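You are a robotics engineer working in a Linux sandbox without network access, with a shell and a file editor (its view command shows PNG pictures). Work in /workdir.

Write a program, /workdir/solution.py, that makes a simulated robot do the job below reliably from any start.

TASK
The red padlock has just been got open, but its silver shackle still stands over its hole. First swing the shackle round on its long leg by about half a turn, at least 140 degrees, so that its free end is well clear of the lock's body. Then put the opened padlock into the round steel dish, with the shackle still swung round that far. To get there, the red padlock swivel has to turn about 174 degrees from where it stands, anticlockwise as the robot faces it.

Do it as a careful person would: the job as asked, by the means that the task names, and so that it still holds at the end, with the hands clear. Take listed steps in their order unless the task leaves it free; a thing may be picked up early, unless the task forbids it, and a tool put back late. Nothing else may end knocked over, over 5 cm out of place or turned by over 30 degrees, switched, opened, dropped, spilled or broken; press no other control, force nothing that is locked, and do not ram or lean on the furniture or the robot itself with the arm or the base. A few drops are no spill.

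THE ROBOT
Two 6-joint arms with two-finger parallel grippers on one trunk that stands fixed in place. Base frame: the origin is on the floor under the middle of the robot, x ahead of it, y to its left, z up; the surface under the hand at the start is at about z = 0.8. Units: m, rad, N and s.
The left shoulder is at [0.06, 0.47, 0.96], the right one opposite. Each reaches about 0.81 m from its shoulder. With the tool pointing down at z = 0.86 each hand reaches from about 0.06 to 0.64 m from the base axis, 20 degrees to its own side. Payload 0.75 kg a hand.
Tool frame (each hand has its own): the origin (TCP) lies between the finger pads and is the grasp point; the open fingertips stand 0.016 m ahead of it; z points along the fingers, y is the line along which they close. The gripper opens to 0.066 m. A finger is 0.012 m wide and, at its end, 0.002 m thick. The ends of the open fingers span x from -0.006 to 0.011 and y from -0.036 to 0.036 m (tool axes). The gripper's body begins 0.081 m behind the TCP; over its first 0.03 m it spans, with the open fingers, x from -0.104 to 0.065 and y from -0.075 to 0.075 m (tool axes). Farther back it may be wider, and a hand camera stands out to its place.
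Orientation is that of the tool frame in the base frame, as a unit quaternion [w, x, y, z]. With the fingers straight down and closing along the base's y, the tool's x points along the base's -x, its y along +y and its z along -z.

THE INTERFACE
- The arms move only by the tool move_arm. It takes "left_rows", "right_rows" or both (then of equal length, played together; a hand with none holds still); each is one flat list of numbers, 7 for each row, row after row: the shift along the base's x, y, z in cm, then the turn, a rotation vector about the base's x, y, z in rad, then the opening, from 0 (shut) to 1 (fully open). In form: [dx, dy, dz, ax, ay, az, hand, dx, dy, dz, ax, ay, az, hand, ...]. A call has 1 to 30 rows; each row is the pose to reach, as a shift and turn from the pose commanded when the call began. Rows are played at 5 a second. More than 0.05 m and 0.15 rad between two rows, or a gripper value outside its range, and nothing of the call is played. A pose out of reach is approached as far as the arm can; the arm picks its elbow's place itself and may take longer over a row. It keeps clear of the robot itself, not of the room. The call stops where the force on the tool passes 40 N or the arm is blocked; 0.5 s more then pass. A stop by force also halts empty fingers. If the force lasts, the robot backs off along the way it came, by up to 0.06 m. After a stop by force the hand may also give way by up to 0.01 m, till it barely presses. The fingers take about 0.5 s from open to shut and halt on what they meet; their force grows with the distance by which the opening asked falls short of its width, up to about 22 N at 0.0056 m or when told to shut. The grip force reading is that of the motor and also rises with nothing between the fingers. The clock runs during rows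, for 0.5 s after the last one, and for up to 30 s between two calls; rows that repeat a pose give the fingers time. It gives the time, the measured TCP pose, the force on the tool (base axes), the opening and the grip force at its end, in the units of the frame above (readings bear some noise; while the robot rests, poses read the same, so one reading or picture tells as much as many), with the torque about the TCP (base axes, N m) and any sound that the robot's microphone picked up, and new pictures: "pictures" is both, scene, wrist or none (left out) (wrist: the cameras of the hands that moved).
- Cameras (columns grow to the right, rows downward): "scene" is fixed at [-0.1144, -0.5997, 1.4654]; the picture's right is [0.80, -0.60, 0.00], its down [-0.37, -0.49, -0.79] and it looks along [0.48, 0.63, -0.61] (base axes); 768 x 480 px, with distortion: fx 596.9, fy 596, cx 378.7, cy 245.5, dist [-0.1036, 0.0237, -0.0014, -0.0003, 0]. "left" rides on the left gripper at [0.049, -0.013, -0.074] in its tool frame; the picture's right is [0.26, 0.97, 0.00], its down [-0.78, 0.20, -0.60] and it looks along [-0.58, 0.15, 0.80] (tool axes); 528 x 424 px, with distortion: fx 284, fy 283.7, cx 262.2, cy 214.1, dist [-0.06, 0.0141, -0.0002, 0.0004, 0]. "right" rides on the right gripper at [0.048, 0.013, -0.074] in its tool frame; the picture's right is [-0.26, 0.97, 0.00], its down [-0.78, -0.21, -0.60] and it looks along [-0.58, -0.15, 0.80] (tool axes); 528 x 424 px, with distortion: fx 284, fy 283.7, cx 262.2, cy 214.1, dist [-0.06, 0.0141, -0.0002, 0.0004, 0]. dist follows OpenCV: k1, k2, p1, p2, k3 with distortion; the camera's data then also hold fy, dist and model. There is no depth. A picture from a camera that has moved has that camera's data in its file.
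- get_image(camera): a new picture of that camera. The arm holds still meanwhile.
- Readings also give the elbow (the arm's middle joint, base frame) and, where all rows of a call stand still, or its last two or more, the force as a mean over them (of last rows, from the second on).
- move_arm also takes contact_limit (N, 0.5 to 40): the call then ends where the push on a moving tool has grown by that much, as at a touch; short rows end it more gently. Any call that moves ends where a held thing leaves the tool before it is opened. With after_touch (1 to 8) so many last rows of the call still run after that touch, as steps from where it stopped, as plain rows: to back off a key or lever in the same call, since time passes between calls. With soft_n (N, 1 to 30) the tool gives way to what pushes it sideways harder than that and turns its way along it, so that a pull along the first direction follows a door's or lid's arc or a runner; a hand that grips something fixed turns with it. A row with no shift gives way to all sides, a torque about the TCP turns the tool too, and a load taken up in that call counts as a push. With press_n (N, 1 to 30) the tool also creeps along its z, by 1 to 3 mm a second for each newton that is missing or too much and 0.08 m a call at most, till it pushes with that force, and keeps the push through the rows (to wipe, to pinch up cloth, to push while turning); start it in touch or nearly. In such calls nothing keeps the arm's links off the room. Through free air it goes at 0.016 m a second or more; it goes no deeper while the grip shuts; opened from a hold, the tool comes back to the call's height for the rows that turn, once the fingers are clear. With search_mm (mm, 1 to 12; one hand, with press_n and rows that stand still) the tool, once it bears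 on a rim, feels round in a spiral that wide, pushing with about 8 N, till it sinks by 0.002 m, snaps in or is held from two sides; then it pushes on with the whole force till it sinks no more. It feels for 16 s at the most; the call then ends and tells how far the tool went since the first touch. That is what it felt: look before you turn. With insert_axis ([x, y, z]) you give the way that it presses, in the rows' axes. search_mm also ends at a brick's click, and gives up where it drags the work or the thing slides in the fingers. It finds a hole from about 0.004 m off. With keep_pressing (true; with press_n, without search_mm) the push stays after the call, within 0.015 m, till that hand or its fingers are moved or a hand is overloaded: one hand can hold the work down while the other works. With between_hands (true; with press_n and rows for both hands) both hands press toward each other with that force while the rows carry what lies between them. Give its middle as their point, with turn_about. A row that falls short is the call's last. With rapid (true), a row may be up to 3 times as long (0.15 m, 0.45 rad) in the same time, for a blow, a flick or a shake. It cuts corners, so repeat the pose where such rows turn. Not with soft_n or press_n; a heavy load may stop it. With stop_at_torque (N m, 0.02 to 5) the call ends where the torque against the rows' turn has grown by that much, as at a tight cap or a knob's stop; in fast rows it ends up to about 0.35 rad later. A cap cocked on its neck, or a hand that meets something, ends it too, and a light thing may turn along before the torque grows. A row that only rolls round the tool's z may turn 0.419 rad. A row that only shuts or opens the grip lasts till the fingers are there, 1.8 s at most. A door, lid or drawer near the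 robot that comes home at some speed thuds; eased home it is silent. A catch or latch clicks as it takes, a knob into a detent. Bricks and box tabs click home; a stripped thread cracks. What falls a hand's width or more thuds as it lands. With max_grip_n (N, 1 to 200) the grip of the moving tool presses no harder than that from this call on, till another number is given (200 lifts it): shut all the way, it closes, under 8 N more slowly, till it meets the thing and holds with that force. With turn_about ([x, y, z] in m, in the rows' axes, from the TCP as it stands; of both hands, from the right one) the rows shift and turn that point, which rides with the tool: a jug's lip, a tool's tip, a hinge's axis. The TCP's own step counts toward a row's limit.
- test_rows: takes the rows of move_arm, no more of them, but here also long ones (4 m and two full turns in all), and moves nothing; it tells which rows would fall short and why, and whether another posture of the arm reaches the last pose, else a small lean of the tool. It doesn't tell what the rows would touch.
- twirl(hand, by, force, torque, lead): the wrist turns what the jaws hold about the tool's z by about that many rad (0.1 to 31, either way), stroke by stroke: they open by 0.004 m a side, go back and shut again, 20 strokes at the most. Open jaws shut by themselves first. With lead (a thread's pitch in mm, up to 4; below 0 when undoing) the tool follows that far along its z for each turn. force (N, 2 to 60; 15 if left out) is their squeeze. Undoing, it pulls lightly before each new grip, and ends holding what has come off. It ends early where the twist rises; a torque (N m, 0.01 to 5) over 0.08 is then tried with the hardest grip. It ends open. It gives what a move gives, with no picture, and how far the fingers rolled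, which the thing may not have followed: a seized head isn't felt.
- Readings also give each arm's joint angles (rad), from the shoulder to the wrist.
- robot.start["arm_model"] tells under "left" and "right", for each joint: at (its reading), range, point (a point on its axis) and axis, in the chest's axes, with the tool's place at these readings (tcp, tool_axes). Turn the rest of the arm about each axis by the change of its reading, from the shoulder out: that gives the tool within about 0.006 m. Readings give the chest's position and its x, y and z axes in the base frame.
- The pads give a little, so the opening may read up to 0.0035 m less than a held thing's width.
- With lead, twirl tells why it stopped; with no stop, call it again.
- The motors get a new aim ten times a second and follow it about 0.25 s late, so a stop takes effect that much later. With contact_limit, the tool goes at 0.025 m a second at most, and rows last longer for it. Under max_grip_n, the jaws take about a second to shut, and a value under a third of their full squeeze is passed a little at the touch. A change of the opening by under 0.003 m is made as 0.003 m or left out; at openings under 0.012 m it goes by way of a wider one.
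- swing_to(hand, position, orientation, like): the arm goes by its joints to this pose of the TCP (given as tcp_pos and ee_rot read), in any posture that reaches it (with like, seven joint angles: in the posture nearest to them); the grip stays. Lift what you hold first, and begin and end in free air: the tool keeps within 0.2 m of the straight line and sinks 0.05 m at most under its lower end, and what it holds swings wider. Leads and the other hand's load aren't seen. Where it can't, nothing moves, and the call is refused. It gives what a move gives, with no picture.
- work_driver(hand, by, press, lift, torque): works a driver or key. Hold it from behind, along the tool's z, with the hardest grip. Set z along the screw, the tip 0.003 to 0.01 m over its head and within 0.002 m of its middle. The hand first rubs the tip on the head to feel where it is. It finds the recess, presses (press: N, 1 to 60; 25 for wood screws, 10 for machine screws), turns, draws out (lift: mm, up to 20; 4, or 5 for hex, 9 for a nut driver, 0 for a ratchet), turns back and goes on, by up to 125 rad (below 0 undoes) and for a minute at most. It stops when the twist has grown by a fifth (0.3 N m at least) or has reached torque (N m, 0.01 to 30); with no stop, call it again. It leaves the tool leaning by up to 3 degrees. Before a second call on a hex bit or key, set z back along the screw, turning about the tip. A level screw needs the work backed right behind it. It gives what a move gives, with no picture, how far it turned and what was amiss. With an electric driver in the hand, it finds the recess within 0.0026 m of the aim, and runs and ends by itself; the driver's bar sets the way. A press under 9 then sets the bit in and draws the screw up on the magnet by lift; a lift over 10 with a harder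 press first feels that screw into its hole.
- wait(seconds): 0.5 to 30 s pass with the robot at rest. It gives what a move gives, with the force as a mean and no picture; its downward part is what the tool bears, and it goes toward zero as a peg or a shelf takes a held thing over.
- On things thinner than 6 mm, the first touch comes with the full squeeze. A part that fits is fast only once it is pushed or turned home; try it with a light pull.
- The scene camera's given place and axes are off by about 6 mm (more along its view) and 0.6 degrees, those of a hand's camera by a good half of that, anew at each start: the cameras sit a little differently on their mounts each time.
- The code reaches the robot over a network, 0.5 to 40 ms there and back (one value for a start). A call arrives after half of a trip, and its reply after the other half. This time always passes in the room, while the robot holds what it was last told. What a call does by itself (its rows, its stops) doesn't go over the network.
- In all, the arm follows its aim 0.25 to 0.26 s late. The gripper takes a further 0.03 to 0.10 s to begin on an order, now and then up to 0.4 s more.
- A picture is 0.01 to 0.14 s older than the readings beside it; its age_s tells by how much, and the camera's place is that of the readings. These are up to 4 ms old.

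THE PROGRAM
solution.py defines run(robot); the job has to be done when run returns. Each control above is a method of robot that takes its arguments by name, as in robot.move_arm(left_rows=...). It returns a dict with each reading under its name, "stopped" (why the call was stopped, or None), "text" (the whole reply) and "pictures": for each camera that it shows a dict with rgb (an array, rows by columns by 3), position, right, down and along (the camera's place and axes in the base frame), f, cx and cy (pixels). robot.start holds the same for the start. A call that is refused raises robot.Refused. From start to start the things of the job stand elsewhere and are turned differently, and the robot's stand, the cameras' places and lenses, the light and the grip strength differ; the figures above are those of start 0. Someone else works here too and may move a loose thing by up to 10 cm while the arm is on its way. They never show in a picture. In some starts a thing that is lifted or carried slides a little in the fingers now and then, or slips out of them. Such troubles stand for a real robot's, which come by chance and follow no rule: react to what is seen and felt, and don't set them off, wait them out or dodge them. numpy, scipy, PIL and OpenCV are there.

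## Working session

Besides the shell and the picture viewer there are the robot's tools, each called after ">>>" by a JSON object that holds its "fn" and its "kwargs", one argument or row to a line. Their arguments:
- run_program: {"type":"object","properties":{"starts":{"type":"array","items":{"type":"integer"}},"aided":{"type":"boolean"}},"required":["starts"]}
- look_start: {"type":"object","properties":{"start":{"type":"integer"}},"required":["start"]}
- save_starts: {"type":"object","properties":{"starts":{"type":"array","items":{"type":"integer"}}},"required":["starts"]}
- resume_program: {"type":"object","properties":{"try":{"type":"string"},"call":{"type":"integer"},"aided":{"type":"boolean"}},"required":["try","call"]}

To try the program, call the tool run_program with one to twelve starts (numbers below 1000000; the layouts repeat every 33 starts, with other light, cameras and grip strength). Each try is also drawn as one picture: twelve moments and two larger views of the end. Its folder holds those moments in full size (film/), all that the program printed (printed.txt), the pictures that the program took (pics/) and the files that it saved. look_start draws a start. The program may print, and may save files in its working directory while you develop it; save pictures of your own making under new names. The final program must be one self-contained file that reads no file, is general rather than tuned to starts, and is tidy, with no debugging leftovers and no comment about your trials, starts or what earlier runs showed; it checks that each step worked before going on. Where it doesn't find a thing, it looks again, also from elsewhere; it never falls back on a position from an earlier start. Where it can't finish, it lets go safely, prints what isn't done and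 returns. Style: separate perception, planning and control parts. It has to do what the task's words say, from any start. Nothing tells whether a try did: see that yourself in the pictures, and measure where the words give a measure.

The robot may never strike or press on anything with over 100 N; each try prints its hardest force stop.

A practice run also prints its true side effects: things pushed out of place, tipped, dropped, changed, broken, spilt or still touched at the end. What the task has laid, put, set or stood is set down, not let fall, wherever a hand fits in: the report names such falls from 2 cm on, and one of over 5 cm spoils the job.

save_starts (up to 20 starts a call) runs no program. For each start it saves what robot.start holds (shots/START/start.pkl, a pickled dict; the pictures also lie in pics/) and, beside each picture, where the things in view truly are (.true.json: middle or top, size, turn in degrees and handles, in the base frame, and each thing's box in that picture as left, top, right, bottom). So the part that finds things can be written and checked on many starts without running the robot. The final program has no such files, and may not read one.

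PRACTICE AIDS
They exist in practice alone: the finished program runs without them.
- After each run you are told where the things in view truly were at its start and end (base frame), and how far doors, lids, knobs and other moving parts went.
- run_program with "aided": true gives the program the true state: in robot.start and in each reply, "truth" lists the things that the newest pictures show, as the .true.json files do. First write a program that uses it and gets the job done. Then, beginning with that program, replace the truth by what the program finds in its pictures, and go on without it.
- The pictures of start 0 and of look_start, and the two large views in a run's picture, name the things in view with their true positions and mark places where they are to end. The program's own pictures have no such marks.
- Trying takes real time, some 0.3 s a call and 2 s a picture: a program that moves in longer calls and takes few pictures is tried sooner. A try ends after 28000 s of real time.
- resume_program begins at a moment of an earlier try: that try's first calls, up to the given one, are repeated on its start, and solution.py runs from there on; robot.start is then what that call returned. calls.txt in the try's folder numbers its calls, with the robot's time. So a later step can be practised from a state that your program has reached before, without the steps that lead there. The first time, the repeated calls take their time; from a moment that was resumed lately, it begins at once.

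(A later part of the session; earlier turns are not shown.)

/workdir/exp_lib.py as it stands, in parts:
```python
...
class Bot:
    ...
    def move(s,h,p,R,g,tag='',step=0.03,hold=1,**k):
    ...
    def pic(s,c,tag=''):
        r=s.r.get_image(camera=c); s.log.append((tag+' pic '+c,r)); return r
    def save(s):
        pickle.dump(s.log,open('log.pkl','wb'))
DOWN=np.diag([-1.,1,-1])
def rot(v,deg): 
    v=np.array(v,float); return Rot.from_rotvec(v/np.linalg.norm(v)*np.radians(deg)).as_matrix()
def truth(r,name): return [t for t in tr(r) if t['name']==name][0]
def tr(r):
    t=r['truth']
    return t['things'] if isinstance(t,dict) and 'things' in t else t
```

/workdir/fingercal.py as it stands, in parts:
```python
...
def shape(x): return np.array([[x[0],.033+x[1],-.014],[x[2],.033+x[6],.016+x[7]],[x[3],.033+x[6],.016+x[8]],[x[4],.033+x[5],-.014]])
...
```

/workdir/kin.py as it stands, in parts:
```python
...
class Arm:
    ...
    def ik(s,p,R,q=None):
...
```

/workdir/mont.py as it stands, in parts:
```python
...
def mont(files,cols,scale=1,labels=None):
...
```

```bash
cd /workdir; cat > vis0.py <<'E'
import numpy as np, cv2
from scipy.spatial.transform import Rotation as Rot
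np.set_printoptions(precision=4,suppress=True,linewidth=160)
def turn(v): return cv2.Rodrigues(np.asarray(v,float))[0]
def rotvec(R): return Rot.from_matrix(R).as_rotvec()
class Pose:
    def __init__(s,p,R): s.p=np.array(p,float); s.R=np.array(R,float)
    def __matmul__(s,o): return Pose(s.p+s.R@o.p,s.R@o.R) if isinstance(o,Pose) else np.asarray(o)@s.R.T+s.p
    def inv(s): return Pose(-s.R.T@s.p,s.R.T)
    def nudged(s,d): return Pose(s.p+d[:3],turn(d[3:6])@s.R)
def tool_pose(r,h):
    q=r[h+'_ee_rot']; return Pose(r[h+'_tcp_pos'],Rot.from_quat([*q[1:],q[0]]).as_matrix())
def given_pose(pic): return Pose(pic['position'],Rot.from_matrix(np.array([pic['right'],pic['down'],pic['along']]).T).as_matrix())
class View:
    def __init__(s,pic,pose=None):
        s.pose=pose or given_pose(pic); s.f=np.array([pic['f'],pic.get('fy',pic['f'])]); s.c=np.array([pic['cx'],pic['cy']]); s.dist=np.array(pic['dist'],float)
        s.rgb=cv2.GaussianBlur(pic['rgb'].astype(np.float32),(0,0),.6); s.size=np.array(s.rgb.shape[1::-1])
    def project(s,P):
        Q=(P-s.pose.p)@s.pose.R; xy=np.clip(Q[...,:2]/np.maximum(Q[...,2:],1e-3),-3,3); x,y=xy[...,0],xy[...,1]
        k1,k2,p1,p2,k3=s.dist; r=x*x+y*y; k=1+r*(k1+r*(k2+r*k3))
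        return np.stack([x*k+2*p1*x*y+p2*(r+2*x*x),y*k+p1*(r+2*y*y)+2*p2*x*y],-1)*s.f+s.c
    def rays(s,uv):
        K=np.array([[s.f[0],0,s.c[0]],[0,s.f[1],s.c[1]],[0,0,1]]); n=cv2.undistortPoints(np.array(uv,float).reshape(-1,1,2),K,s.dist)[:,0]
        return np.c_[n,np.ones(len(n))]@s.pose.R.T
    def onto(s,uv,z):
        d=s.rays(uv); return s.pose.p+d*((z-s.pose.p[2])/d[:,2:])
    def inside(s,uv,m=0): return ((uv>=m)&(uv<=s.size-1-m)).all(-1)
def sample(img,uv):
    uv=uv.astype(np.float32); return cv2.remap(img,uv[...,0],uv[...,1],cv2.INTER_LINEAR,borderMode=cv2.BORDER_REPLICATE)
def redness(c):
    s=c.sum(-1)+15; u=(c[...,0]-c[...,1])/s; v=(c[...,1]-c[...,2])/s
    return np.clip((np.minimum(u-2.2*v,u-.04)-.01)/.05,0,1)*(c[...,0]>20)
FINGER=np.array([[.0120,.0193,-.014],[.0084,-.0001,.016],[-.0021,-.0001,.016],[-.0124,.0026,-.014]])
def finger_edges(gap):
    P=[];T=[]
    for sg in(-1,1):
        Q=(FINGER+[0,gap/2,0])*[1,sg,1]
        for a,b in zip(Q[:-1],Q[1:]):
            P.append(a+np.linspace(.15,.85,10)[:,None]*(b-a)); T.append(np.tile((b-a)*sg,(10,1)))
    return np.vstack(P),np.vstack(T)
def normals(v,P,T):
    uv=v.project(P); d=v.project(P+T*1e-2)-uv; d/=np.linalg.norm(d,axis=1)[:,None]; return uv,np.c_[-d[:,1],d[:,0]]
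def step_edges(v,uv,n,reach):
    o=np.arange(-reach,reach+.01,.5); pr=sample(v.rgb,uv[:,None]+o[:,None]*n[:,None]).max(-1)
    g=np.gradient(pr,axis=1); g=g*(np.minimum.accumulate(pr,1)<80); k=g.argmax(1)
    w=np.maximum(g-.3*g.max(1)[:,None],0)*(np.abs(o-o[k][:,None])<=2)+1e-9
    return (w@o)/w.sum(1),g.max(1)
def calibrate(pic,mount,gap):
    v=View(pic,mount); P,T=finger_edges(gap); x=np.zeros(6); sg=np.array([.003]*3+[.003]*3)
    uv,n=normals(v,P,T); V=v.rgb.max(-1); best=None
    def sc(d):
        v.pose=mount.nudged(np.r_[mount.R@d,0,0,0]); uv=v.project(P)
        a=sample(V,(uv+2.5*n)[None])[0]; b=sample(V,(uv-2.5*n)[None])[0]
        return (np.clip(a-b,0,40)*(b<90)).mean()
    g=np.arange(-.006,.0061,.001)
    d=max((np.array([a,b,c]) for a in g for b in g for c in np.arange(-.009,.0091,.003)),key=sc); x[:3]=mount.R@d
    for reach in(5,4,3,3):
        v.pose=mount.nudged(x); uv,n=normals(v,P,T); o,st=step_edges(v,uv,n,reach); w=(st>5)/(1+(o/(reach/3))**2)
        J=[]
        for k in range(6):
            v.pose=mount.nudged(x+np.eye(6)[k]*1e-5); J.append(((v.project(P)-uv)*n).sum(1)/1e-5)
        J=np.array(J).T; W=w/.7**2
        x=x+np.linalg.solve(J.T@(J*W[:,None])+np.diag(sg**-2),J.T@(W*o)-x/sg**2)
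    return mount.nudged(x),x,((st>5)&(np.abs(o)<.7)).mean()
# lock
class M: L=.0165; W=.019; T=.0075; n=3.0; leg=.0125; arch=.0335; tip=.0195; wire=.003
def body_pts():
    t=np.linspace(0,2*np.pi,40,endpoint=False); f=lambda c:np.sign(c)*np.abs(c)**(2/M.n)
    return np.vstack([np.c_[np.full(40,x),M.W*f(np.cos(t)),M.T*f(np.sin(t))] for x in(-M.L,M.L)])
def wire(phi):
    a=np.linspace(0,np.pi,12); x=np.r_[np.linspace(M.L+.003,M.arch,5)[:-1],M.arch+M.leg*np.sin(a),np.linspace(M.arch,M.tip+.003,5)[1:]]
    r=np.r_[np.zeros(4),M.leg*(1-np.cos(a)),np.full(4,2*M.leg)]
    return np.c_[x,-M.leg+r*np.cos(phi),r*np.sin(phi)]
def outline(v,pose,N=70):
    B=body_pts(); uv=v.project(pose@B); k=cv2.convexHull(uv.astype(np.float32),returnPoints=False)[:,0]; k=np.r_[k,k[0]]
    seg=np.diff(uv[k],axis=0); ln=np.linalg.norm(seg,axis=1); cum=np.r_[0,np.cumsum(ln)]; s=(np.arange(N)+.5)/N*cum[-1]
    i=np.searchsorted(cum,s)-1; t=((s-cum[i])/ln[i])[:,None]; d=seg[i]/ln[i,None]
    return B[k[i]]*(1-t)+B[k[i+1]]*t,np.c_[d[:,1],-d[:,0]]
def body_edges(v,uv,n,reach):
    o=np.arange(-reach-4,reach+4.01,.5); pr=sample(v.rgb,uv[:,None]+o[:,None]*n[:,None]); red=redness(pr)
    ker=np.r_[np.ones(7),0,-np.ones(7)]/7; S=cv2.filter2D(red.astype(np.float32),-1,ker[None].astype(np.float32))[:,8:-8]
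    k=(S-.1*np.abs(o[8:-8])/reach).argmax(1); e=o[8:-8][k]; st=S.max(1)
    t=np.arange(-4.5,4.6,.5); pr=sample(v.rgb,uv[:,None]+(e[:,None]+t)[...,None]*n[:,None])
    ci,co=pr[:,:4].mean(1),pr[:,-4:].mean(1); d=ci-co; dd=(d*d).sum(1)+1e-6
    al=np.clip(((pr[:,3:-3]-co[:,None])*d[:,None]).sum(-1)/dd[:,None],0,1); e=e-3.25+.5*al.sum(1)
    ok=(st>.4)&(dd>20**2)&v.inside(uv,5)
    return e,ok,co
def wire_ridge(v,uv,n,rad,reach):
    o=np.arange(-reach,reach+.01,.5); B=v.rgb[...,2]; G=uv[:,None]+o[:,None]*n[:,None]; r=(rad[:,None]*n)[:,None]
    c=(sample(B,G)+sample(B,G+.45*r)+sample(B,G-.45*r))/3; side=np.maximum(sample(B,G+1.4*r),sample(B,G-1.4*r))
    S=c-side; w=np.maximum(S-.5*S.max(1)[:,None],0)+1e-9
    return (w@o)/w.sum(1),S.max(1)
def wire_frame(v,pose,phi):
    P=pose@wire(phi); uv=v.project(P); d=np.gradient(uv,axis=0); d/=np.linalg.norm(d,axis=1)[:,None]+1e-9
    return uv,np.c_[-d[:,1],d[:,0]],M.wire*v.f[0]/((P-v.pose.p)@v.pose.R[:,2])
def fit(v,pose0,phi0,sig,reaches=(20,14,8,5,3,2,2),dark_ok=False,start=None):
    x=np.zeros(7) if start is None else start.copy(); sig=np.array(sig)
    for reach in reaches:
        pose=pose0.nudged(x); X,n=outline(v,pose); uv=v.project(pose@X); e,ok,co=body_edges(v,uv,n,reach)
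        if not dark_ok: ok&=co.max(1)>60
        wu,wn,rad=wire_frame(v,pose,phi0+x[6]); we,st=wire_ridge(v,wu,wn,rad,reach); wok=(st>15)&v.inside(wu,3)
        N=np.vstack([n,wn]); U=np.vstack([uv,wu]); E=np.r_[e,we]; s0=np.r_[np.full(len(e),.7),.4*rad+.5]
        W=np.r_[ok,wok]/s0**2/(1+(E/(s0+reach/3))**2)
        J=[]
        for k in range(7):
            y=x+np.eye(7)[k]*1e-5; J.append(((v.project(pose0.nudged(y)@np.vstack([X,wire(phi0+y[6])]))-U)*N).sum(1)/1e-5)
        J=np.array(J).T; H=J.T@(J*W[:,None])+np.diag(sig**-2)
        x=x+np.linalg.solve(H,J.T@(W*E)-x/sig**2)
    return pose0.nudged(x),phi0+x[6],dict(body=(ok&(np.abs(e)<1)).mean(),wire=(wok&(np.abs(we)<rad*.5)).mean(),rms=np.sqrt(np.mean(e[ok]**2)) if ok.any() else 9,sd=np.sqrt(np.diag(np.linalg.inv(H))),e=e,ok=ok,X=X,we=we,wok=wok,x=x)
def draw(v,pose,phi,scale=3,half=130):
    X,_=outline(v,pose); c=v.project(pose@np.array([.012,0,0])); im=(255*(v.rgb[...,::-1]/255)**.7).astype(np.uint8)
    A=np.array([[scale,0,scale*(half-c[0])],[0,scale,scale*(half-c[1])]]); im=cv2.warpAffine(im,A,(int(2*half*scale),)*2,flags=cv2.INTER_CUBIC)
    for P,col in((X,(255,255,0)),(wire(phi),(0,0,255))):
        for u in v.project(pose@P): cv2.circle(im,tuple(int(round(t)) for t in A@np.r_[u,1]),2 if scale>2 else 1,col,-1)
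    return im
def flat(c,yaw): return Pose(c,turn([0,0,yaw]))
E
cat > t1.py <<'E'
from vis0 import *; import pickle; from mont import mont
import time
out=[]
for run in ['003','004']:
    log=pickle.load(open(f'runs/{run}_start1/log.pkl','rb')); st=pickle.load(open('shots/1/start.pkl','rb'))
    mt={}
    for h in['left','right']:
        t=time.time(); m=tool_pose(st,h).inv()@given_pose(st['pictures'][h]); mt[h],x,q=calibrate(st['pictures'][h],m,st[h+'_finger_gap']); print(h,x*1000,q,time.time()-t)
    for tag,r in log:
        for h in['left','right']:
            if h in r['pictures'] and h+'_tcp_pos' in r:
                T=[t for t in r['truth'] if t['name']=='red padlock']
                if not T: continue
                tool=tool_pose(r,h); v=View(r['pictures'][h],tool@mt[h]); p0=flat(np.array(T[0]['centre'])-[0,0,.0005],np.radians(T[0]['yaw']-90))
                p,phi,i=fit(v,p0,0,[.02]*3+[.1]*3+[.3])
                print(run,tag,h,'dp',((p.p-p0.p)*1000).round(1),'drot',np.degrees(rotvec(p.R@p0.R.T)).round(1),'phi %.1f b %.2f w %.2f rms %.2f'%(np.degrees(phi),i['body'],i['wire'],i['rms']),'in tool',((tool.inv()@p).p*1000).round(1),'sd',(i['sd']*[1e3,1e3,1e3,57,57,57,57]).round(1))
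                out.append(draw(v,p,phi,1.6))
cv2.imwrite('v/a.png',mont(out[:12],4))
E
python t1.py
```

```text
left [-0.937  -0.6424 -1.7266 -0.2159  0.93    1.7426] 0.9 0.08678126335144043
right [-0.0097  1.3698  2.9501 -3.2982  1.0686  2.9033] 0.9666666666666667 0.08040380477905273
003 app left dp [-0.3 -7.5  1.8] drot [ 0.9  6.5 -2.2] phi -21.0 b 0.70 w 0.75 rms 0.71 in tool [  0.6  -7.2 118.6] sd [0.4 0.1 0.7 1.  1.3 0.4 6. ]
003 app left dp [-1.  -6.3  0.8] drot [-0.3  2.6 -1.8] phi -4.1 b 0.70 w 1.00 rms 0.46 in tool [ 1.9 -5.9 69.7] sd [0.3 0.1 0.4 0.9 1.2 0.3 7. ]
003 app left dp [-1.1 -6.   0.7] drot [-0.7  1.4 -2.1] phi -2.8 b 0.73 w 1.00 rms 0.61 in tool [-1.3 -8.4 36.8] sd [0.2 0.1 0.3 0.6 0.7 0.3 6.3]
003 app left dp [-1.1 -5.4  0.8] drot [-0.9  1.2 -2.1] phi 1.6 b 0.74 w 1.00 rms 0.41 in tool [ 2.4 -6.  23.8] sd [0.2 0.1 0.2 0.5 0.6 0.3 6.2]
003 down left dp [-1.4 -5.3  1.1] drot [-0.7  1.7 -1.7] phi -8.9 b 0.73 w 1.00 rms 0.36 in tool [ 0.4 -4.6 11.8] sd [0.2 0.  0.2 0.5 0.5 0.2 5.4]
left [-0.937  -0.6424 -1.7266 -0.2159  0.93    1.7426] 0.9 0.08157229423522949
right [-0.0097  1.3698  2.9501 -3.2982  1.0686  2.9033] 0.9666666666666667 0.07985305786132812
004 close left dp [-0.4 -5.1  1.1] drot [-1.2  0.4 -1.1] phi -7.2 b 0.49 w 1.00 rms 0.84 in tool [ 2.7  0.4 12.6] sd [0.2 0.1 0.2 0.5 0.7 0.3 6.7]
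004 lift left dp [-0.1 -5.  -0.1] drot [-0.5 -0.6 -1.2] phi -3.3 b 0.46 w 0.90 rms 0.40 in tool [ 6.6  1.8 28.4] sd [ 0.2  0.1  0.3  1.2  1.2  0.3 10.5]
004 turn left dp [ 0.  -5.6 -0. ] drot [-0.6 -0.2 -0.8] phi -6.3 b 0.46 w 1.00 rms 0.68 in tool [13.1 -6.  33.6] sd [0.1 0.3 0.3 1.1 1.2 0.3 2.1]
004 open left dp [-0.4 -5.5  0.4] drot [-0.  -0.5 -0.9] phi -6.5 b 0.61 w 0.90 rms 0.66 in tool [ 8.7 -6.6 25.3] sd [0.1 0.2 0.2 0.8 0.6 0.3 2. ]
004 up left dp [ 1.7 -6.5 -0.3] drot [-1.6 -0.4 -1.2] phi -5.4 b 0.67 w 1.00 rms 0.69 in tool [-0.2 -0.9 99.9] sd [0.1 0.4 0.7 1.3 1.1 0.4 2.4]
004 up left dp [ 6.1 -4.6 -2.5] drot [14.5 -2.4  0.9] phi -3.9 b 0.57 w 0.60 rms 0.70 in tool [ 19.5  -9.1 228.3] sd [0.2 1.7 1.3 1.2 1.  0.8 1.9]
004 app right dp [-1.   3.5 -1.2] drot [ 3.2  3.8 -2.1] phi -7.9 b 0.89 w 1.00 rms 0.51 in tool [ -7.   -0.9 139.7] sd [0.2 1.2 1.2 1.  1.  0.6 2.8]
004 app right dp [-0.1  3.2 -0.5] drot [ 2.   3.5 -2.2] phi -8.3 b 0.60 w 1.00 rms 0.68 in tool [-0.5 -3.4 70.2] sd [0.2 0.6 0.6 0.8 0.7 0.5 2.4]
004 app right dp [0.  2.2 0.9] drot [ 0.8  2.7 -2.7] phi -7.7 b 0.60 w 0.85 rms 0.76 in tool [-0.6  1.3 34. ] sd [0.1 0.3 0.2 0.6 0.5 0.4 2.1]
004 app right dp [-0.2  2.1  1. ] drot [ 0.5  2.9 -2.6] phi -7.8 b 0.59 w 0.90 rms 0.75 in tool [ 2.5  0.9 33.2] sd [0.1 0.3 0.2 0.6 0.5 0.4 2.1]
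004 down right dp [0.2 2.2 1.3] drot [-0.   2.7 -2.8] phi -8.7 b 0.57 w 0.85 rms 0.69 in tool [ 2.3  0.7 31.8] sd [0.1 0.3 0.2 0.8 0.5 0.4 2.2]
004 close right dp [-0.3  1.8  0.9] drot [-1.9  4.9 -2.6] phi -11.4 b 0.37 w 1.00 rms 0.44 in tool [ 3.   0.4 35.3] sd [0.1 0.3 0.3 1.3 0.9 0.4 2.7]
004 tilt right dp [-1.4  5.9  4.1] drot [ 1.5  4.  -1.4] phi -8.3 b 0.61 w 0.95 rms 0.51 in tool [30.3  5.  78.6] sd [0.1 0.5 0.3 0.7 0.5 0.4 1.8]
004 papp left dp [0. 0. 0.] drot [0. 0. 0.] phi 0.0 b 0.00 w 0.00 rms 9.00 in tool [ 85.8  -9.2 155.7] sd [20.  20.  20.   5.7  5.7  5.7 17.1]
004 papp left dp [0. 0. 0.] drot [0. 0. 0.] phi 0.0 b 0.00 w 0.00 rms 9.00 in tool [ 80.5   2.4 104.6] sd [20.  20.  20.   5.7  5.7  5.7 17.1]
004 papp left dp [0. 0. 0.] drot [0. 0. 0.] phi 0.0 b 0.00 w 0.00 rms 9.00 in tool [ 83.   -4.7 102.6] sd [20.  20.  20.   5.7  5.7  5.7 17.1]
```

View /workdir/v/a.png

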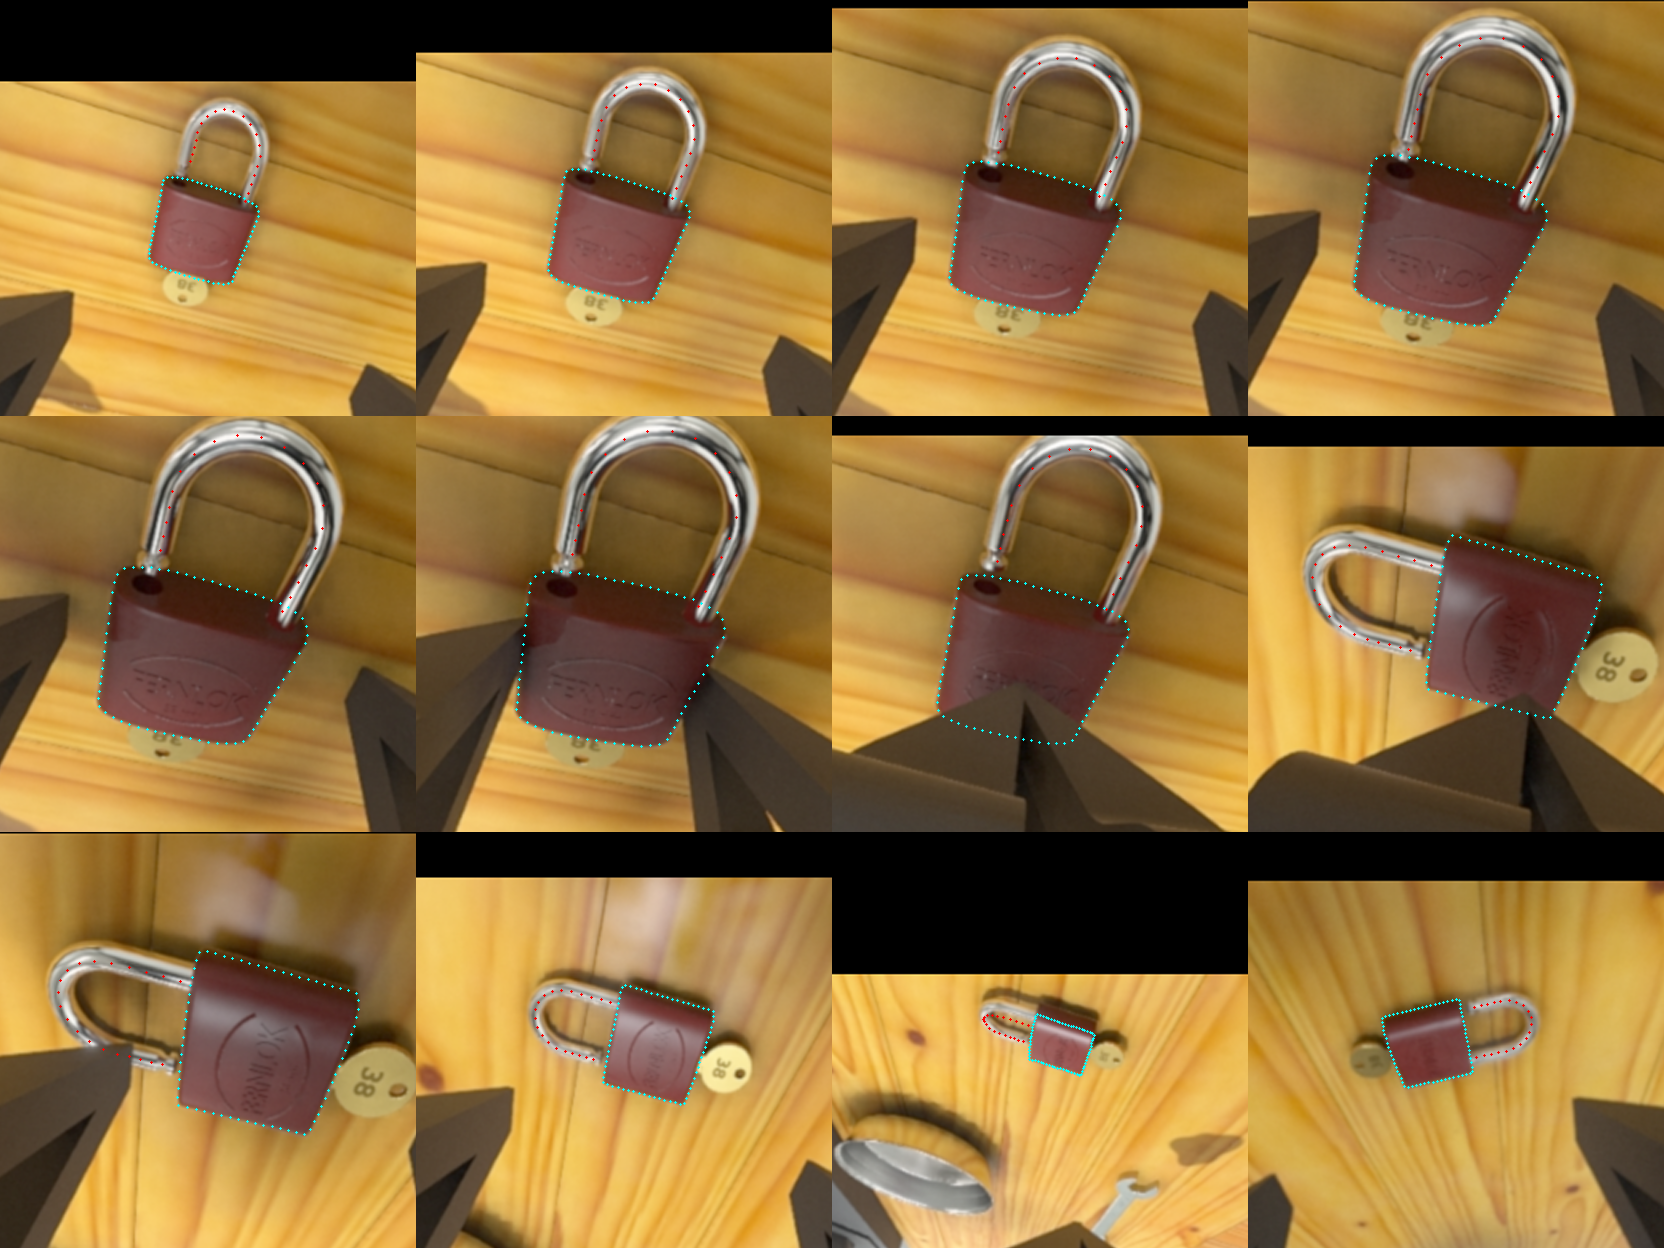

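```bash
cd /workdir; cat > exp2.py <<'E'
def frame(az,tilt): return rot([0,0,1],az)@rot([0,1,0],-tilt)@DOWN
def run(robot):
    b=Bot(robot); st=robot.start; b.mt={}
    for h in['left','right']:
        m=tool_pose(st,h).inv()@given_pose(st['pictures'][h]); b.mt[h],x,q=calibrate(st['pictures'][h],m,st[h+'_finger_gap']); print(h,x*1000,q)
    try: go(b,robot)
    finally: b.save()
def show(r):
    for t in tr(r):
        if t['name'].startswith('red') and 'key' not in t['name']: print('    ',t['centre'],t.get('yaw'),t.get('tilt'),t.get('now'))
def see(b,h,guess,phi=0,**k):
    tool=tool_pose(b.last,h); v=View(b.last['pictures'][h],tool@b.mt[h])
    p,phi,i=fit(v,guess,phi,[.02]*3+[.1]*3+[.5],**k); rel=tool.inv()@p
    print('   fit',p.p,'phi %.1f b %.2f w %.2f'%(np.degrees(phi),i['body'],i['wire']),'in tool',(rel.p*1000).round(1),rel.R[:,0].round(2),rel.R[:,1].round(2))
    return p
def pick(b,h,L,tilt,sgn):
    # sgn +1: shackle on the camera side
    G=Pose([-.002,0,0],rot([0,0,1],180 if sgn<0 else 0)@rot([0,0,1],180)@frame(0,tilt))
    G.p=G.p-G.R[:,2]*.016+[0,0,-.0075+.005*np.sin(np.radians(abs(tilt)))]
    for dz in [0.07,0.025,0.022]:
        T=L@G; b.move(h,T.p-T.R[:,2]*dz,T.R,1,'app',pictures='wrist'); L=see(b,h,L)
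    T=L@G; b.move(h,T.p-[0,0,.002],T.R,1,'down',step=.008,pictures='wrist'); L=see(b,h,L,reaches=(5,3,2))
    p,R=b.pose(h); b.move(h,p,R,0,'close',hold=5,pictures='wrist'); L=see(b,h,L,reaches=(10,5,3,2)); rel=tool_pose(b.last,h).inv()@L
    b.move(h,p+[0,0,.03],R,0,'lift',step=.008,pictures='wrist'); L=see(b,h,tool_pose(b.last,h)@rel,reaches=(10,5,3,2))
    return p,R,tool_pose(b.last,h).inv()@L
def go(b,robot):
    t=truth(robot.start,'red padlock'); c=np.array(t['centre'])
    b.move('right',[0.33,-0.25,1.05],DOWN,1,'away')
    p,R,rel=pick(b,'left',flat(c,np.radians(t['yaw']-90)),15,1)
    if b.last['left_finger_gap']<.03: return
    R2=frame(-90,15); p2=c+rot([0,0,1],-90)@(p-c)
    b.move('left',p2+[0,0,.025],R2,0,'turn')
    r=b.move('left',p2+[0,0,.02],R2,0,'turn',pictures='both'); show(r); see(b,'left',tool_pose(b.last,'left')@rel,reaches=(10,5,3,2))
    b.move('left',p2+[0,0,-.002],R2,0,'down',step=0.006)
    p,_=b.pose('left')
    r=b.move('left',p,R2,1,'open',hold=4,pictures='wrist')
    b.move('left',p+[0,.03,.08],R2,1,'up',pictures='wrist')
    r=b.move('left',p+[0,.16,.13],frame(-90,45),0,'up',pictures='both'); show(r)
    t=truth(r,'red padlock'); c=np.array(t['centre'])
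    R=frame(90,30); b.move('right',c-R[:,2]*.14,R,1,'app')
    p,R,rel=pick(b,'right',flat(c,np.radians(t['yaw']-90)),30,-1)
    if b.last['right_finger_gap']<.03: return
    R=frame(90,55); p=np.array([.39,.07,.88])
    b.move('right',p,R,0,'tilt')
    r=b.move('right',p,R,0,'tilt',pictures='both'); show(r); L=see(b,'right',tool_pose(b.last,'right')@rel,reaches=(10,5,3,2))
    RL=frame(-90,65)
    for d in [.15,.10,.10]:
        b.move('left',L.p+L.R[:,0]*d,RL,0,'papp',pictures='both'); see(b,'left',L,dark_ok=True)
    b.pic('right')
E
cat exp_lib.py vis0.py exp2.py > solution.py
```

```text
(no output)
```

>>> {"fn": "run_program", "kwargs": {
  "starts": [1],
  "aided": true
}}

```text
start 1: the program ran to its end; ended at 12 s after 7 calls; force stops 0; side effects: none; picture: runs/005_start1/film.png
truly, at the start (base frame, m): red padlock middle [0.389, 0.1, 0.808], turned -90.0 degrees; steel parts dish middle [0.287, -0.091, 0.821], turned -163.0 degrees; red padlock key middle [0.407, 0.1, 0.808], turned -90.0 degrees; red padlock shackle middle [0.354, 0.101, 0.807], slid to 0.008 (shut 0.0, open 0.008); twenty-two millimetre spanner middle [0.488, -0.139, 0.804], turned -88.0 degrees; blue padlock middle [0.612, 0.142, 0.809], turned -65.0 degrees; blue padlock key middle [0.631, 0.15, 0.809], turned -65.0 degrees; vice jaw middle [0.57, 0.52, 0.87], slid to -0.0 (shut 0.0, open 0.08); small padlock shackle middle [0.646, -0.232, 0.844], slid to 0.0001 (shut 0.0, open 0.008); small padlock middle [0.646, -0.232, 0.816], turned 145.0 degrees; twenty-four millimetre spanner middle [0.496, -0.415, 0.805], turned 91.0 degrees; vice screw bar middle [0.57, 0.595, 0.846], turned to -0.0 degrees (shut 0.0, open 200.0); seventeen millimetre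 spanner middle [0.721, -0.143, 0.803], turned -109.0 degrees
truly, at the end (base frame, m): red padlock middle [0.383, 0.104, 0.808], turned -91.0 degrees; steel parts dish middle [0.287, -0.091, 0.821], turned -163.0 degrees; red padlock key middle [0.401, 0.104, 0.808], turned -91.0 degrees; red padlock shackle middle [0.347, 0.106, 0.806], slid to 0.008 (shut 0.0, open 0.008); blue padlock shackle middle [0.582, 0.129, 0.809], slid to 0.0001 (shut 0.0, open 0.009); blue padlock middle [0.612, 0.142, 0.809], turned -65.0 degrees; twenty-two millimetre spanner middle [0.488, -0.139, 0.804], turned -88.0 degrees; twenty-four millimetre spanner middle [0.496, -0.415, 0.805], turned 91.0 degrees; small padlock shackle middle [0.646, -0.232, 0.844], slid to 0.0001 (shut 0.0, open 0.008); small padlock middle [0.646, -0.232, 0.816], turned 145.0 degrees; seventeen millimetre spanner middle [0.721, -0.143, 0.803], turned -109.0 degrees
truly, parts that move: red padlock shackle slides from 0 (shut) to 8 (open) mm: 8 at the start, 8 to 8 on the way, 8 at the end; vice jaw slides from 0 (shut) to 80 (open) mm: -0 at the start, -0 to -0 on the way, -0 at the end; small padlock shackle slides from 0 (shut) to 8 (open) mm: 0.1 at the start, 0.1 to 0.1 on the way, 0.1 at the end; vice screw bar turns from 0 (shut) to 200 (open) degrees: -0 at the start, -0 to -0 on the way, -0 at the end; blue padlock shackle slides from 0 (shut) to 9 (open) mm: 0.1 at the start, 0.1 to 0.1 on the way, 0.1 at the end
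left [-0.937  -0.6424 -1.7266 -0.2159  0.93    1.7426] 0.9
right [-0.0097  1.3698  2.9501 -3.2982  1.0686  2.9033] 0.9666666666666667
away right t 2.1 p [ 0.3322 -0.2476  1.0496] err mm [ 2.2  2.4 -0.4] rot err deg [-0.1  0.5  0. ] F [12.7, 11.2, 6.0] gap 0.0659 0.1 None
app left t 4.2 p [0.3653 0.1041 0.8885] err mm [-3.4416  4.1     3.6363] rot err deg [ 0.1 -0.2 -0.1] F [-4.1, 7.9, 2.5] gap 0.0659 0.0 None
   fit [0.3885 0.0931 0.8087] phi -31.6 b 0.67 w 0.70 in tool [ -1.5 -11.1  83.1] [ 0.94  0.03 -0.35] [ 0.03 -1.   -0.01]
app left t 5.3 p [0.3809 0.094  0.8402] err mm [-2.1593  0.6887 -2.5727] rot err deg [ 0.2 -0.2  0.4] F [-12.7, 14.9, 1.7] gap 0.0659 0.1 None
   fit [0.3884 0.0943 0.8078] phi -4.9 b 0.73 w 1.00 in tool [-1.9  0.5 33.2] [ 0.98 -0.   -0.18] [-0.   -1.   -0.02]
app left t 6.3 p [0.3837 0.094  0.8285] err mm [ 2.6979 -1.1353 -9.891 ] rot err deg [ 0.3  0.9 -0.2] F [10.7, -12.7, -2.1] gap 0.0659 0.0 None
   fit [0.3881 0.0945 0.8083] phi -11.0 b 0.74 w 1.00 in tool [ 0.3  0.9 20.6] [ 0.97 -0.   -0.26] [-0. -1. -0.]
down left t 7.4 p [0.3865 0.0914 0.8278] err mm [ 0.2068 -3.3171 12.1607] rot err deg [-0.8 -1.  -0.4] F [1.5, -2.1, 4.1] gap 0.0659 0.0 None
   fit [0.388  0.0947 0.8083] phi -8.0 b 0.71 w 1.00 in tool [ 3.4  4.  19.1] [ 0.97 -0.01 -0.26] [-0.   -1.    0.01]
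close left t 9.3 p [0.3871 0.0918 0.8278] err mm [0.6 0.4 0. ] rot err deg [-0.  -0.1  0.1] F [1.6, -2.3, 5.5] gap 0.0365 33.4 None
   fit [0.3888 0.0917 0.8075] phi -5.5 b 0.50 w 1.00 in tool [ 3.3  0.5 20.1] [ 0.97 -0.01 -0.24] [-0.   -1.    0.02]
lift left t 11.6 p [0.3832 0.0975 0.8363] err mm [ -3.3   6.1 -21.5] rot err deg [2.1 1.5 0. ] F [5.1, -5.8, 1.2] gap 0.0 25.8 stopped in row 5 (left hand): the held thing left the tool; the commanded pose is now the measured one
   fit [0.384 0.099 0.807] phi 6.2 b 0.39 w 0.70 in tool [ 5.7  1.4 28.8] [ 0.98  0.01 -0.19] [ 0.02 -1.    0.09]
```

```bash
cd /workdir
cat exp_lib.py > solution.py; cat >> solution.py <<'E'
def frame(az,tilt): return rot([0,0,1],az)@rot([0,1,0],-tilt)@DOWN
def run(robot):
    b=Bot(robot); log=[]
    for h,base,R in[('left',np.array([.39,.1,.88]),frame(0,15)),('right',np.array([.39,0.0,.88]),frame(90,30))]:
        cp,cR=b.pose(h)
        def go(p,R,step=.03,hold=1,**k):
            nonlocal cp,cR
            d=p-cp; w=Rot.from_matrix(R@cR.T).as_rotvec()
            n=int(min(30-hold,max(1,np.ceil(max(np.linalg.norm(d)/step,np.linalg.norm(w)/0.12))))); rows=[]
            for i in list(range(1,n+1))+[n]*hold: rows+=list(d*100*i/n)+list(w*i/n)+[1]
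            r=robot.move_arm(**{h+'_rows':[float(x) for x in rows]},**k); b.last=r; cp,cR=p.copy(),R.copy(); log.append((h,'mv',cp,cR,r))
        def wait(): r=robot.wait(seconds=2); log.append((h,'wait',cp,cR,r))
        go(base,R); wait()
        p=base.copy()
        for ax in [2,0,1]:
            for s in [-2,-2,-2,-2,-10,2,2,2,2,10,0,0]:
                p[ax]+=s/1000; go(p,R)
            wait()
        rng=np.random.default_rng(0)
        for k in range(10):
            go(base+rng.uniform(-.03,.03,3),R,step=[.03,.006][k%2],hold=[1,1,5,5][k%4])
        go(base+[-.08,.2 if h=='left' else -.2,.15],R)
    pickle.dump(log,open('log.pkl','wb'))
E
```

```text
(no output)
```

>>> {"fn": "run_program", "kwargs": {
  "starts": [1]
}}

```text
start 1: the program ran to its end; ended at 139 s after 104 calls; force stops 0; side effects: none; picture: runs/006_start1/film.png
truly, at the start (base frame, m): red padlock middle [0.389, 0.1, 0.808], turned -90.0 degrees; steel parts dish middle [0.287, -0.091, 0.821], turned -163.0 degrees; red padlock key middle [0.407, 0.1, 0.808], turned -90.0 degrees; red padlock shackle middle [0.354, 0.101, 0.807], slid to 0.008 (shut 0.0, open 0.008); twenty-two millimetre spanner middle [0.488, -0.139, 0.804], turned -88.0 degrees; blue padlock middle [0.612, 0.142, 0.809], turned -65.0 degrees; blue padlock key middle [0.631, 0.15, 0.809], turned -65.0 degrees; vice jaw middle [0.57, 0.52, 0.87], slid to -0.0 (shut 0.0, open 0.08); small padlock shackle middle [0.646, -0.232, 0.844], slid to 0.0001 (shut 0.0, open 0.008); small padlock middle [0.646, -0.232, 0.816], turned 145.0 degrees; twenty-four millimetre spanner middle [0.496, -0.415, 0.805], turned 91.0 degrees; vice screw bar middle [0.57, 0.595, 0.846], turned to -0.0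 degrees (shut 0.0, open 200.0); seventeen millimetre spanner middle [0.721, -0.143, 0.803], turned -109.0 degrees
truly, at the end (base frame, m): red padlock middle [0.389, 0.1, 0.808], turned -90.0 degrees; steel parts dish middle [0.287, -0.091, 0.821], turned -163.0 degrees; twenty-two millimetre spanner middle [0.488, -0.139, 0.804], turned -88.0 degrees; red padlock shackle middle [0.354, 0.101, 0.807], slid to 0.008 (shut 0.0, open 0.008); red padlock key middle [0.407, 0.1, 0.808], turned -90.0 degrees; twenty-four millimetre spanner middle [0.496, -0.415, 0.805], turned 91.0 degrees; vice jaw middle [0.57, 0.52, 0.87], slid to -0.0 (shut 0.0, open 0.08); small padlock shackle middle [0.646, -0.232, 0.844], slid to 0.0001 (shut 0.0, open 0.008); blue padlock shackle middle [0.582, 0.129, 0.809], slid to 0.0001 (shut 0.0, open 0.009); small padlock middle [0.646, -0.232, 0.816], turned 145.0 degrees; blue padlock middle [0.612, 0.142, 0.809], turned -65.0 degrees; blue padlock key middle [0.631, 0.15, 0.809], turned -65.0 degrees; vice screw bar middle [0.57, 0.595, 0.846], turned to -0.0 degrees (shut 0.0, open 200.0)
truly, parts that move: red padlock shackle slides from 0 (shut) to 8 (open) mm: 8 at the start, 8 to 8 on the way, 8 at the end; vice jaw slides from 0 (shut) to 80 (open) mm: -0 at the start, -0 to -0 on the way, -0 at the end; small padlock shackle slides from 0 (shut) to 8 (open) mm: 0.1 at the start, 0.1 to 0.1 on the way, 0.1 at the end; vice screw bar turns from 0 (shut) to 200 (open) degrees: -0 at the start, -0 to -0 on the way, -0 at the end; blue padlock shackle slides from 0 (shut) to 9 (open) mm: 0.1 at the start, 0.1 to 0.1 on the way, 0.1 at the end
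```

```bash
cd /workdir; cat > id1.py <<'E'
from kin import *
import sys
np.set_printoptions(precision=1,suppress=True,linewidth=200,sign=' ',floatmode='fixed')
st=pickle.load(open('shots/1/start.pkl','rb')); A={h:Arm(st,h) for h in['left','right']}
log=pickle.load(open('runs/006_start1/log.pkl','rb')); pq=None
for h,tag,cp,cR,r in log:
    if h!=sys.argv[1]: continue
    a=A[h]; q=np.array(r[h+'_joint angles'])[a.use]; qc,ok=a.ik(cp,cR,q)
    dq=qc-pq if pq is not None else qc*0; pq=qc
    f=lambda v,n:' '.join(('%'+n+'f')%x for x in v)
    print(tag[:2],f(cp*1000,'4.0'),'|e',f((r[h+'_tcp_pos']-cp)*1000,'5.1'),'|dq',f(dq*1000,'4.0'),'|q-qc',f((q-qc)*1000,'4.0'))
E
python id1.py left
```

```text
mv  390  100  880 |e  -2.1   4.8   1.0 |dq    0    0    0   -0    0    0 |q-qc   -1  -11   16   -2    6   -2
wa  390  100  880 |e  -1.7   4.0   1.6 |dq   -0    0   -0    0    0   -0 |q-qc   -1   -9   12   -2    5   -2
mv  390  100  878 |e  -1.2   3.1   3.2 |dq   -0    3    3   -1   -5    2 |q-qc   -1  -12    9   -1    6   -3
mv  390  100  876 |e  -0.9   2.1   4.3 |dq    0    3    3   -1   -5    2 |q-qc   -1  -14    7   -3    6   -0
mv  390  100  874 |e  -0.3   1.1   5.4 |dq    0    3    2   -1   -5    2 |q-qc   -1  -13    4   -4    2    0
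mv  390  100  872 |e   0.1   0.7   5.7 |dq   -0    3    2   -1   -5    2 |q-qc    1  -14    4   -3    4   -1
mv  390  100  862 |e  -0.5   0.0   6.6 |dq    0   15   11   -5  -25    8 |q-qc    3  -15    2   -3    5    2
mv  390  100  864 |e  -0.6   0.2   4.3 |dq    0   -3   -2    1    5   -2 |q-qc    3  -11    6   -4   -0    4
mv  390  100  866 |e  -1.0   0.9   1.8 |dq    0   -3   -2    1    5   -2 |q-qc    3   -8    8   -5   -1    6
mv  390  100  868 |e  -1.7   1.7  -0.3 |dq    0   -3   -2    1    5   -2 |q-qc    3   -5   11   -6   -1    7
mv  390  100  870 |e  -2.1   2.8  -2.3 |dq   -0   -3   -2    1    5   -2 |q-qc    3   -2   13   -7   -1    7
mv  390  100  880 |e  -4.1   5.3 -11.4 |dq   -0  -14  -12    5   26   -8 |q-qc    3   12   19   -8   -2    6
mv  390  100  880 |e  -4.0   5.1 -11.0 |dq   -0   -1    1   -0   -0    0 |q-qc    3   12   17   -6   -1    5
mv  390  100  880 |e  -3.8   4.9 -10.5 |dq    0    0    0    0    0    0 |q-qc    3   12   17   -6   -1    5
wa  390  100  880 |e  -3.1   4.4  -9.7 |dq    0    0   -0    0    0    0 |q-qc    3   12   14   -6   -1    5
mv  388  100  880 |e  -1.1   4.3  -9.5 |dq    3   -4    6   -1   -2    4 |q-qc   -0   16    7   -5    0    0
mv  386  100  880 |e  -1.2   3.1  -9.7 |dq    3   -4    6   -1   -2    4 |q-qc   -1   19    3   -4    2    1
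mv  384  100  880 |e  -1.3   3.1 -11.2 |dq    4   -4    6   -1   -2    4 |q-qc   -1   21    2   -3    3    2
mv  382  100  880 |e  -1.0   2.3 -11.4 |dq    4   -4    6   -1   -2    4 |q-qc   -1   24   -2   -3    4    1
mv  372  100  880 |e  -1.1   3.0 -13.1 |dq   18  -18   30   -5   -8   22 |q-qc   -1   28   -1   -3    5   -0
mv  374  100  880 |e  -3.1   3.1 -13.0 |dq   -4    3   -6    1    1   -4 |q-qc    2   25    5   -4    2    4
mv  376  100  880 |e  -5.0   3.1 -12.8 |dq   -4    3   -6    1    1   -4 |q-qc    6   19   11   -4    0    9
mv  378  100  880 |e  -5.4   4.3 -12.5 |dq   -4    4   -7    1    2   -5 |q-qc    6   15   17   -6   -2    7
mv  380  100  880 |e  -5.4   3.9 -10.9 |dq   -4    3   -5    1    1   -4 |q-qc    6   12   18   -6   -1    9
mv  390  100  880 |e  -3.8   2.9  -2.0 |dq  -17   18  -31    5    8  -22 |q-qc    4   -6   19   -8   -2    8
mv  390  100  880 |e  -3.6   2.7  -1.7 |dq    0    0   -0    0    0    0 |q-qc    4   -6   18   -8   -2    8
mv  390  100  880 |e  -3.5   2.5  -1.5 |dq    0    0   -0    0    0    0 |q-qc    4   -6   16   -8   -2    8
wa  390  100  880 |e  -3.0   2.2  -1.2 |dq   -0    0   -0    0    0   -0 |q-qc    4   -6   14   -8   -1    6
mv  390   98  880 |e  -2.1   3.4   0.5 |dq    3    5   -8    0    4    2 |q-qc    2  -11   17   -6   -1    4
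mv  390   96  880 |e  -1.7   4.4   1.0 |dq    3    5   -8    0    4    2 |q-qc   -1  -14   20   -7   -3    2
mv  390   94  880 |e  -1.6   4.0   0.5 |dq    3    5   -8    0    4    2 |q-qc    1  -12   20   -7   -6    1
mv  390   92  880 |e  -1.3   4.1   0.7 |dq    3    5   -9    0    4    2 |q-qc   -1  -12   17   -7   -4    1
mv  390   82  880 |e  -1.1   4.6   1.1 |dq   12   25  -44    1   21    8 |q-qc   -0  -12   20   -8   -3   -2
mv  390   84  880 |e  -1.1   2.5   1.1 |dq   -2   -5    9   -0   -4   -1 |q-qc    2   -7   11   -8    1   -0
mv  390   86  880 |e  -1.0   0.3   0.6 |dq   -2   -5    9   -0   -4   -1 |q-qc    5   -2    3   -7    1    3
mv  390   88  880 |e  -0.6  -0.2  -0.7 |dq   -2   -5    9   -0   -4   -2 |q-qc    3    3   -1   -7    5    5
mv  390   90  880 |e  -1.2   0.8  -4.3 |dq   -3   -5    9   -0   -4   -2 |q-qc    4    8    2   -7    2    5
mv  390  100  880 |e  -1.9   2.0 -13.5 |dq  -13  -25   43   -1  -20   -8 |q-qc    3   29   -1   -6    3    5
mv  390  100  880 |e  -2.0   2.2 -13.5 |dq   -0    0   -0    0    0   -0 |q-qc    3   27   -1   -6    3    5
mv  390  100  880 |e  -2.0   2.3 -13.4 |dq   -0   -0    0   -0    0   -0 |q-qc    3   27    1   -6    3    5
wa  390  100  880 |e  -2.4   2.6 -13.3 |dq   -0   -0    0    0    0   -0 |q-qc    3   26    3   -6    3    5
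mv  398   86  852 |e  -2.3   4.5   0.1 |dq    4   90  -55   -6  -33   14 |q-qc   -0  -10   18   -3    3    0
mv  361  119  905 |e   0.2   1.2 -10.9 |dq   24 -222  180    3   46   12 |q-qc   -0   25   -2   -6   -1   -0
mv  396  114  883 |e  -4.8   3.3   1.6 |dq  -57  107  -93    6  -26  -56 |q-qc    6  -15   20   -8    5    8
mv  416  119  850 |e  -5.5   3.0   0.9 |dq  -40   75   -8   -5  -74  -22 |q-qc    6  -15   23   -2   -1    9
mv  411   72  894 |e  -2.0   5.1  -0.6 |dq   69   46 -240   18  203   18 |q-qc    0  -15   28   -9  -10   -1
mv  371  122  882 |e  -1.2   2.6 -10.7 |dq    6 -187  357  -26 -164   55 |q-qc   -1   25   -2   -2    7   -2
mv  378   95  852 |e  -2.3   5.3   1.6 |dq   21  124  -93   -9  -25   33 |q-qc   -2  -15   17   -3    4   -0
mv  367  110  889 |e  -0.9   2.3 -12.1 |dq   -0 -111   49   12   60  -20 |q-qc    0   25    3   -8   -3    7
mv  397   93  910 |e  -3.5   3.0  -0.2 |dq  -30   71 -192   22  111  -65 |q-qc    4  -13   24   -9   -7    8
mv  419  111  889 |e  -1.3  -0.7   6.4 |dq  -60   24   33    2  -69  -48 |q-qc    4  -12    2   -5    4    7
mv  310  300 1030 |e   2.6  -1.7  -0.2 |dq -154 -808  555   53  218 -218 |q-qc    1   14  -12   -4    4   -0
```

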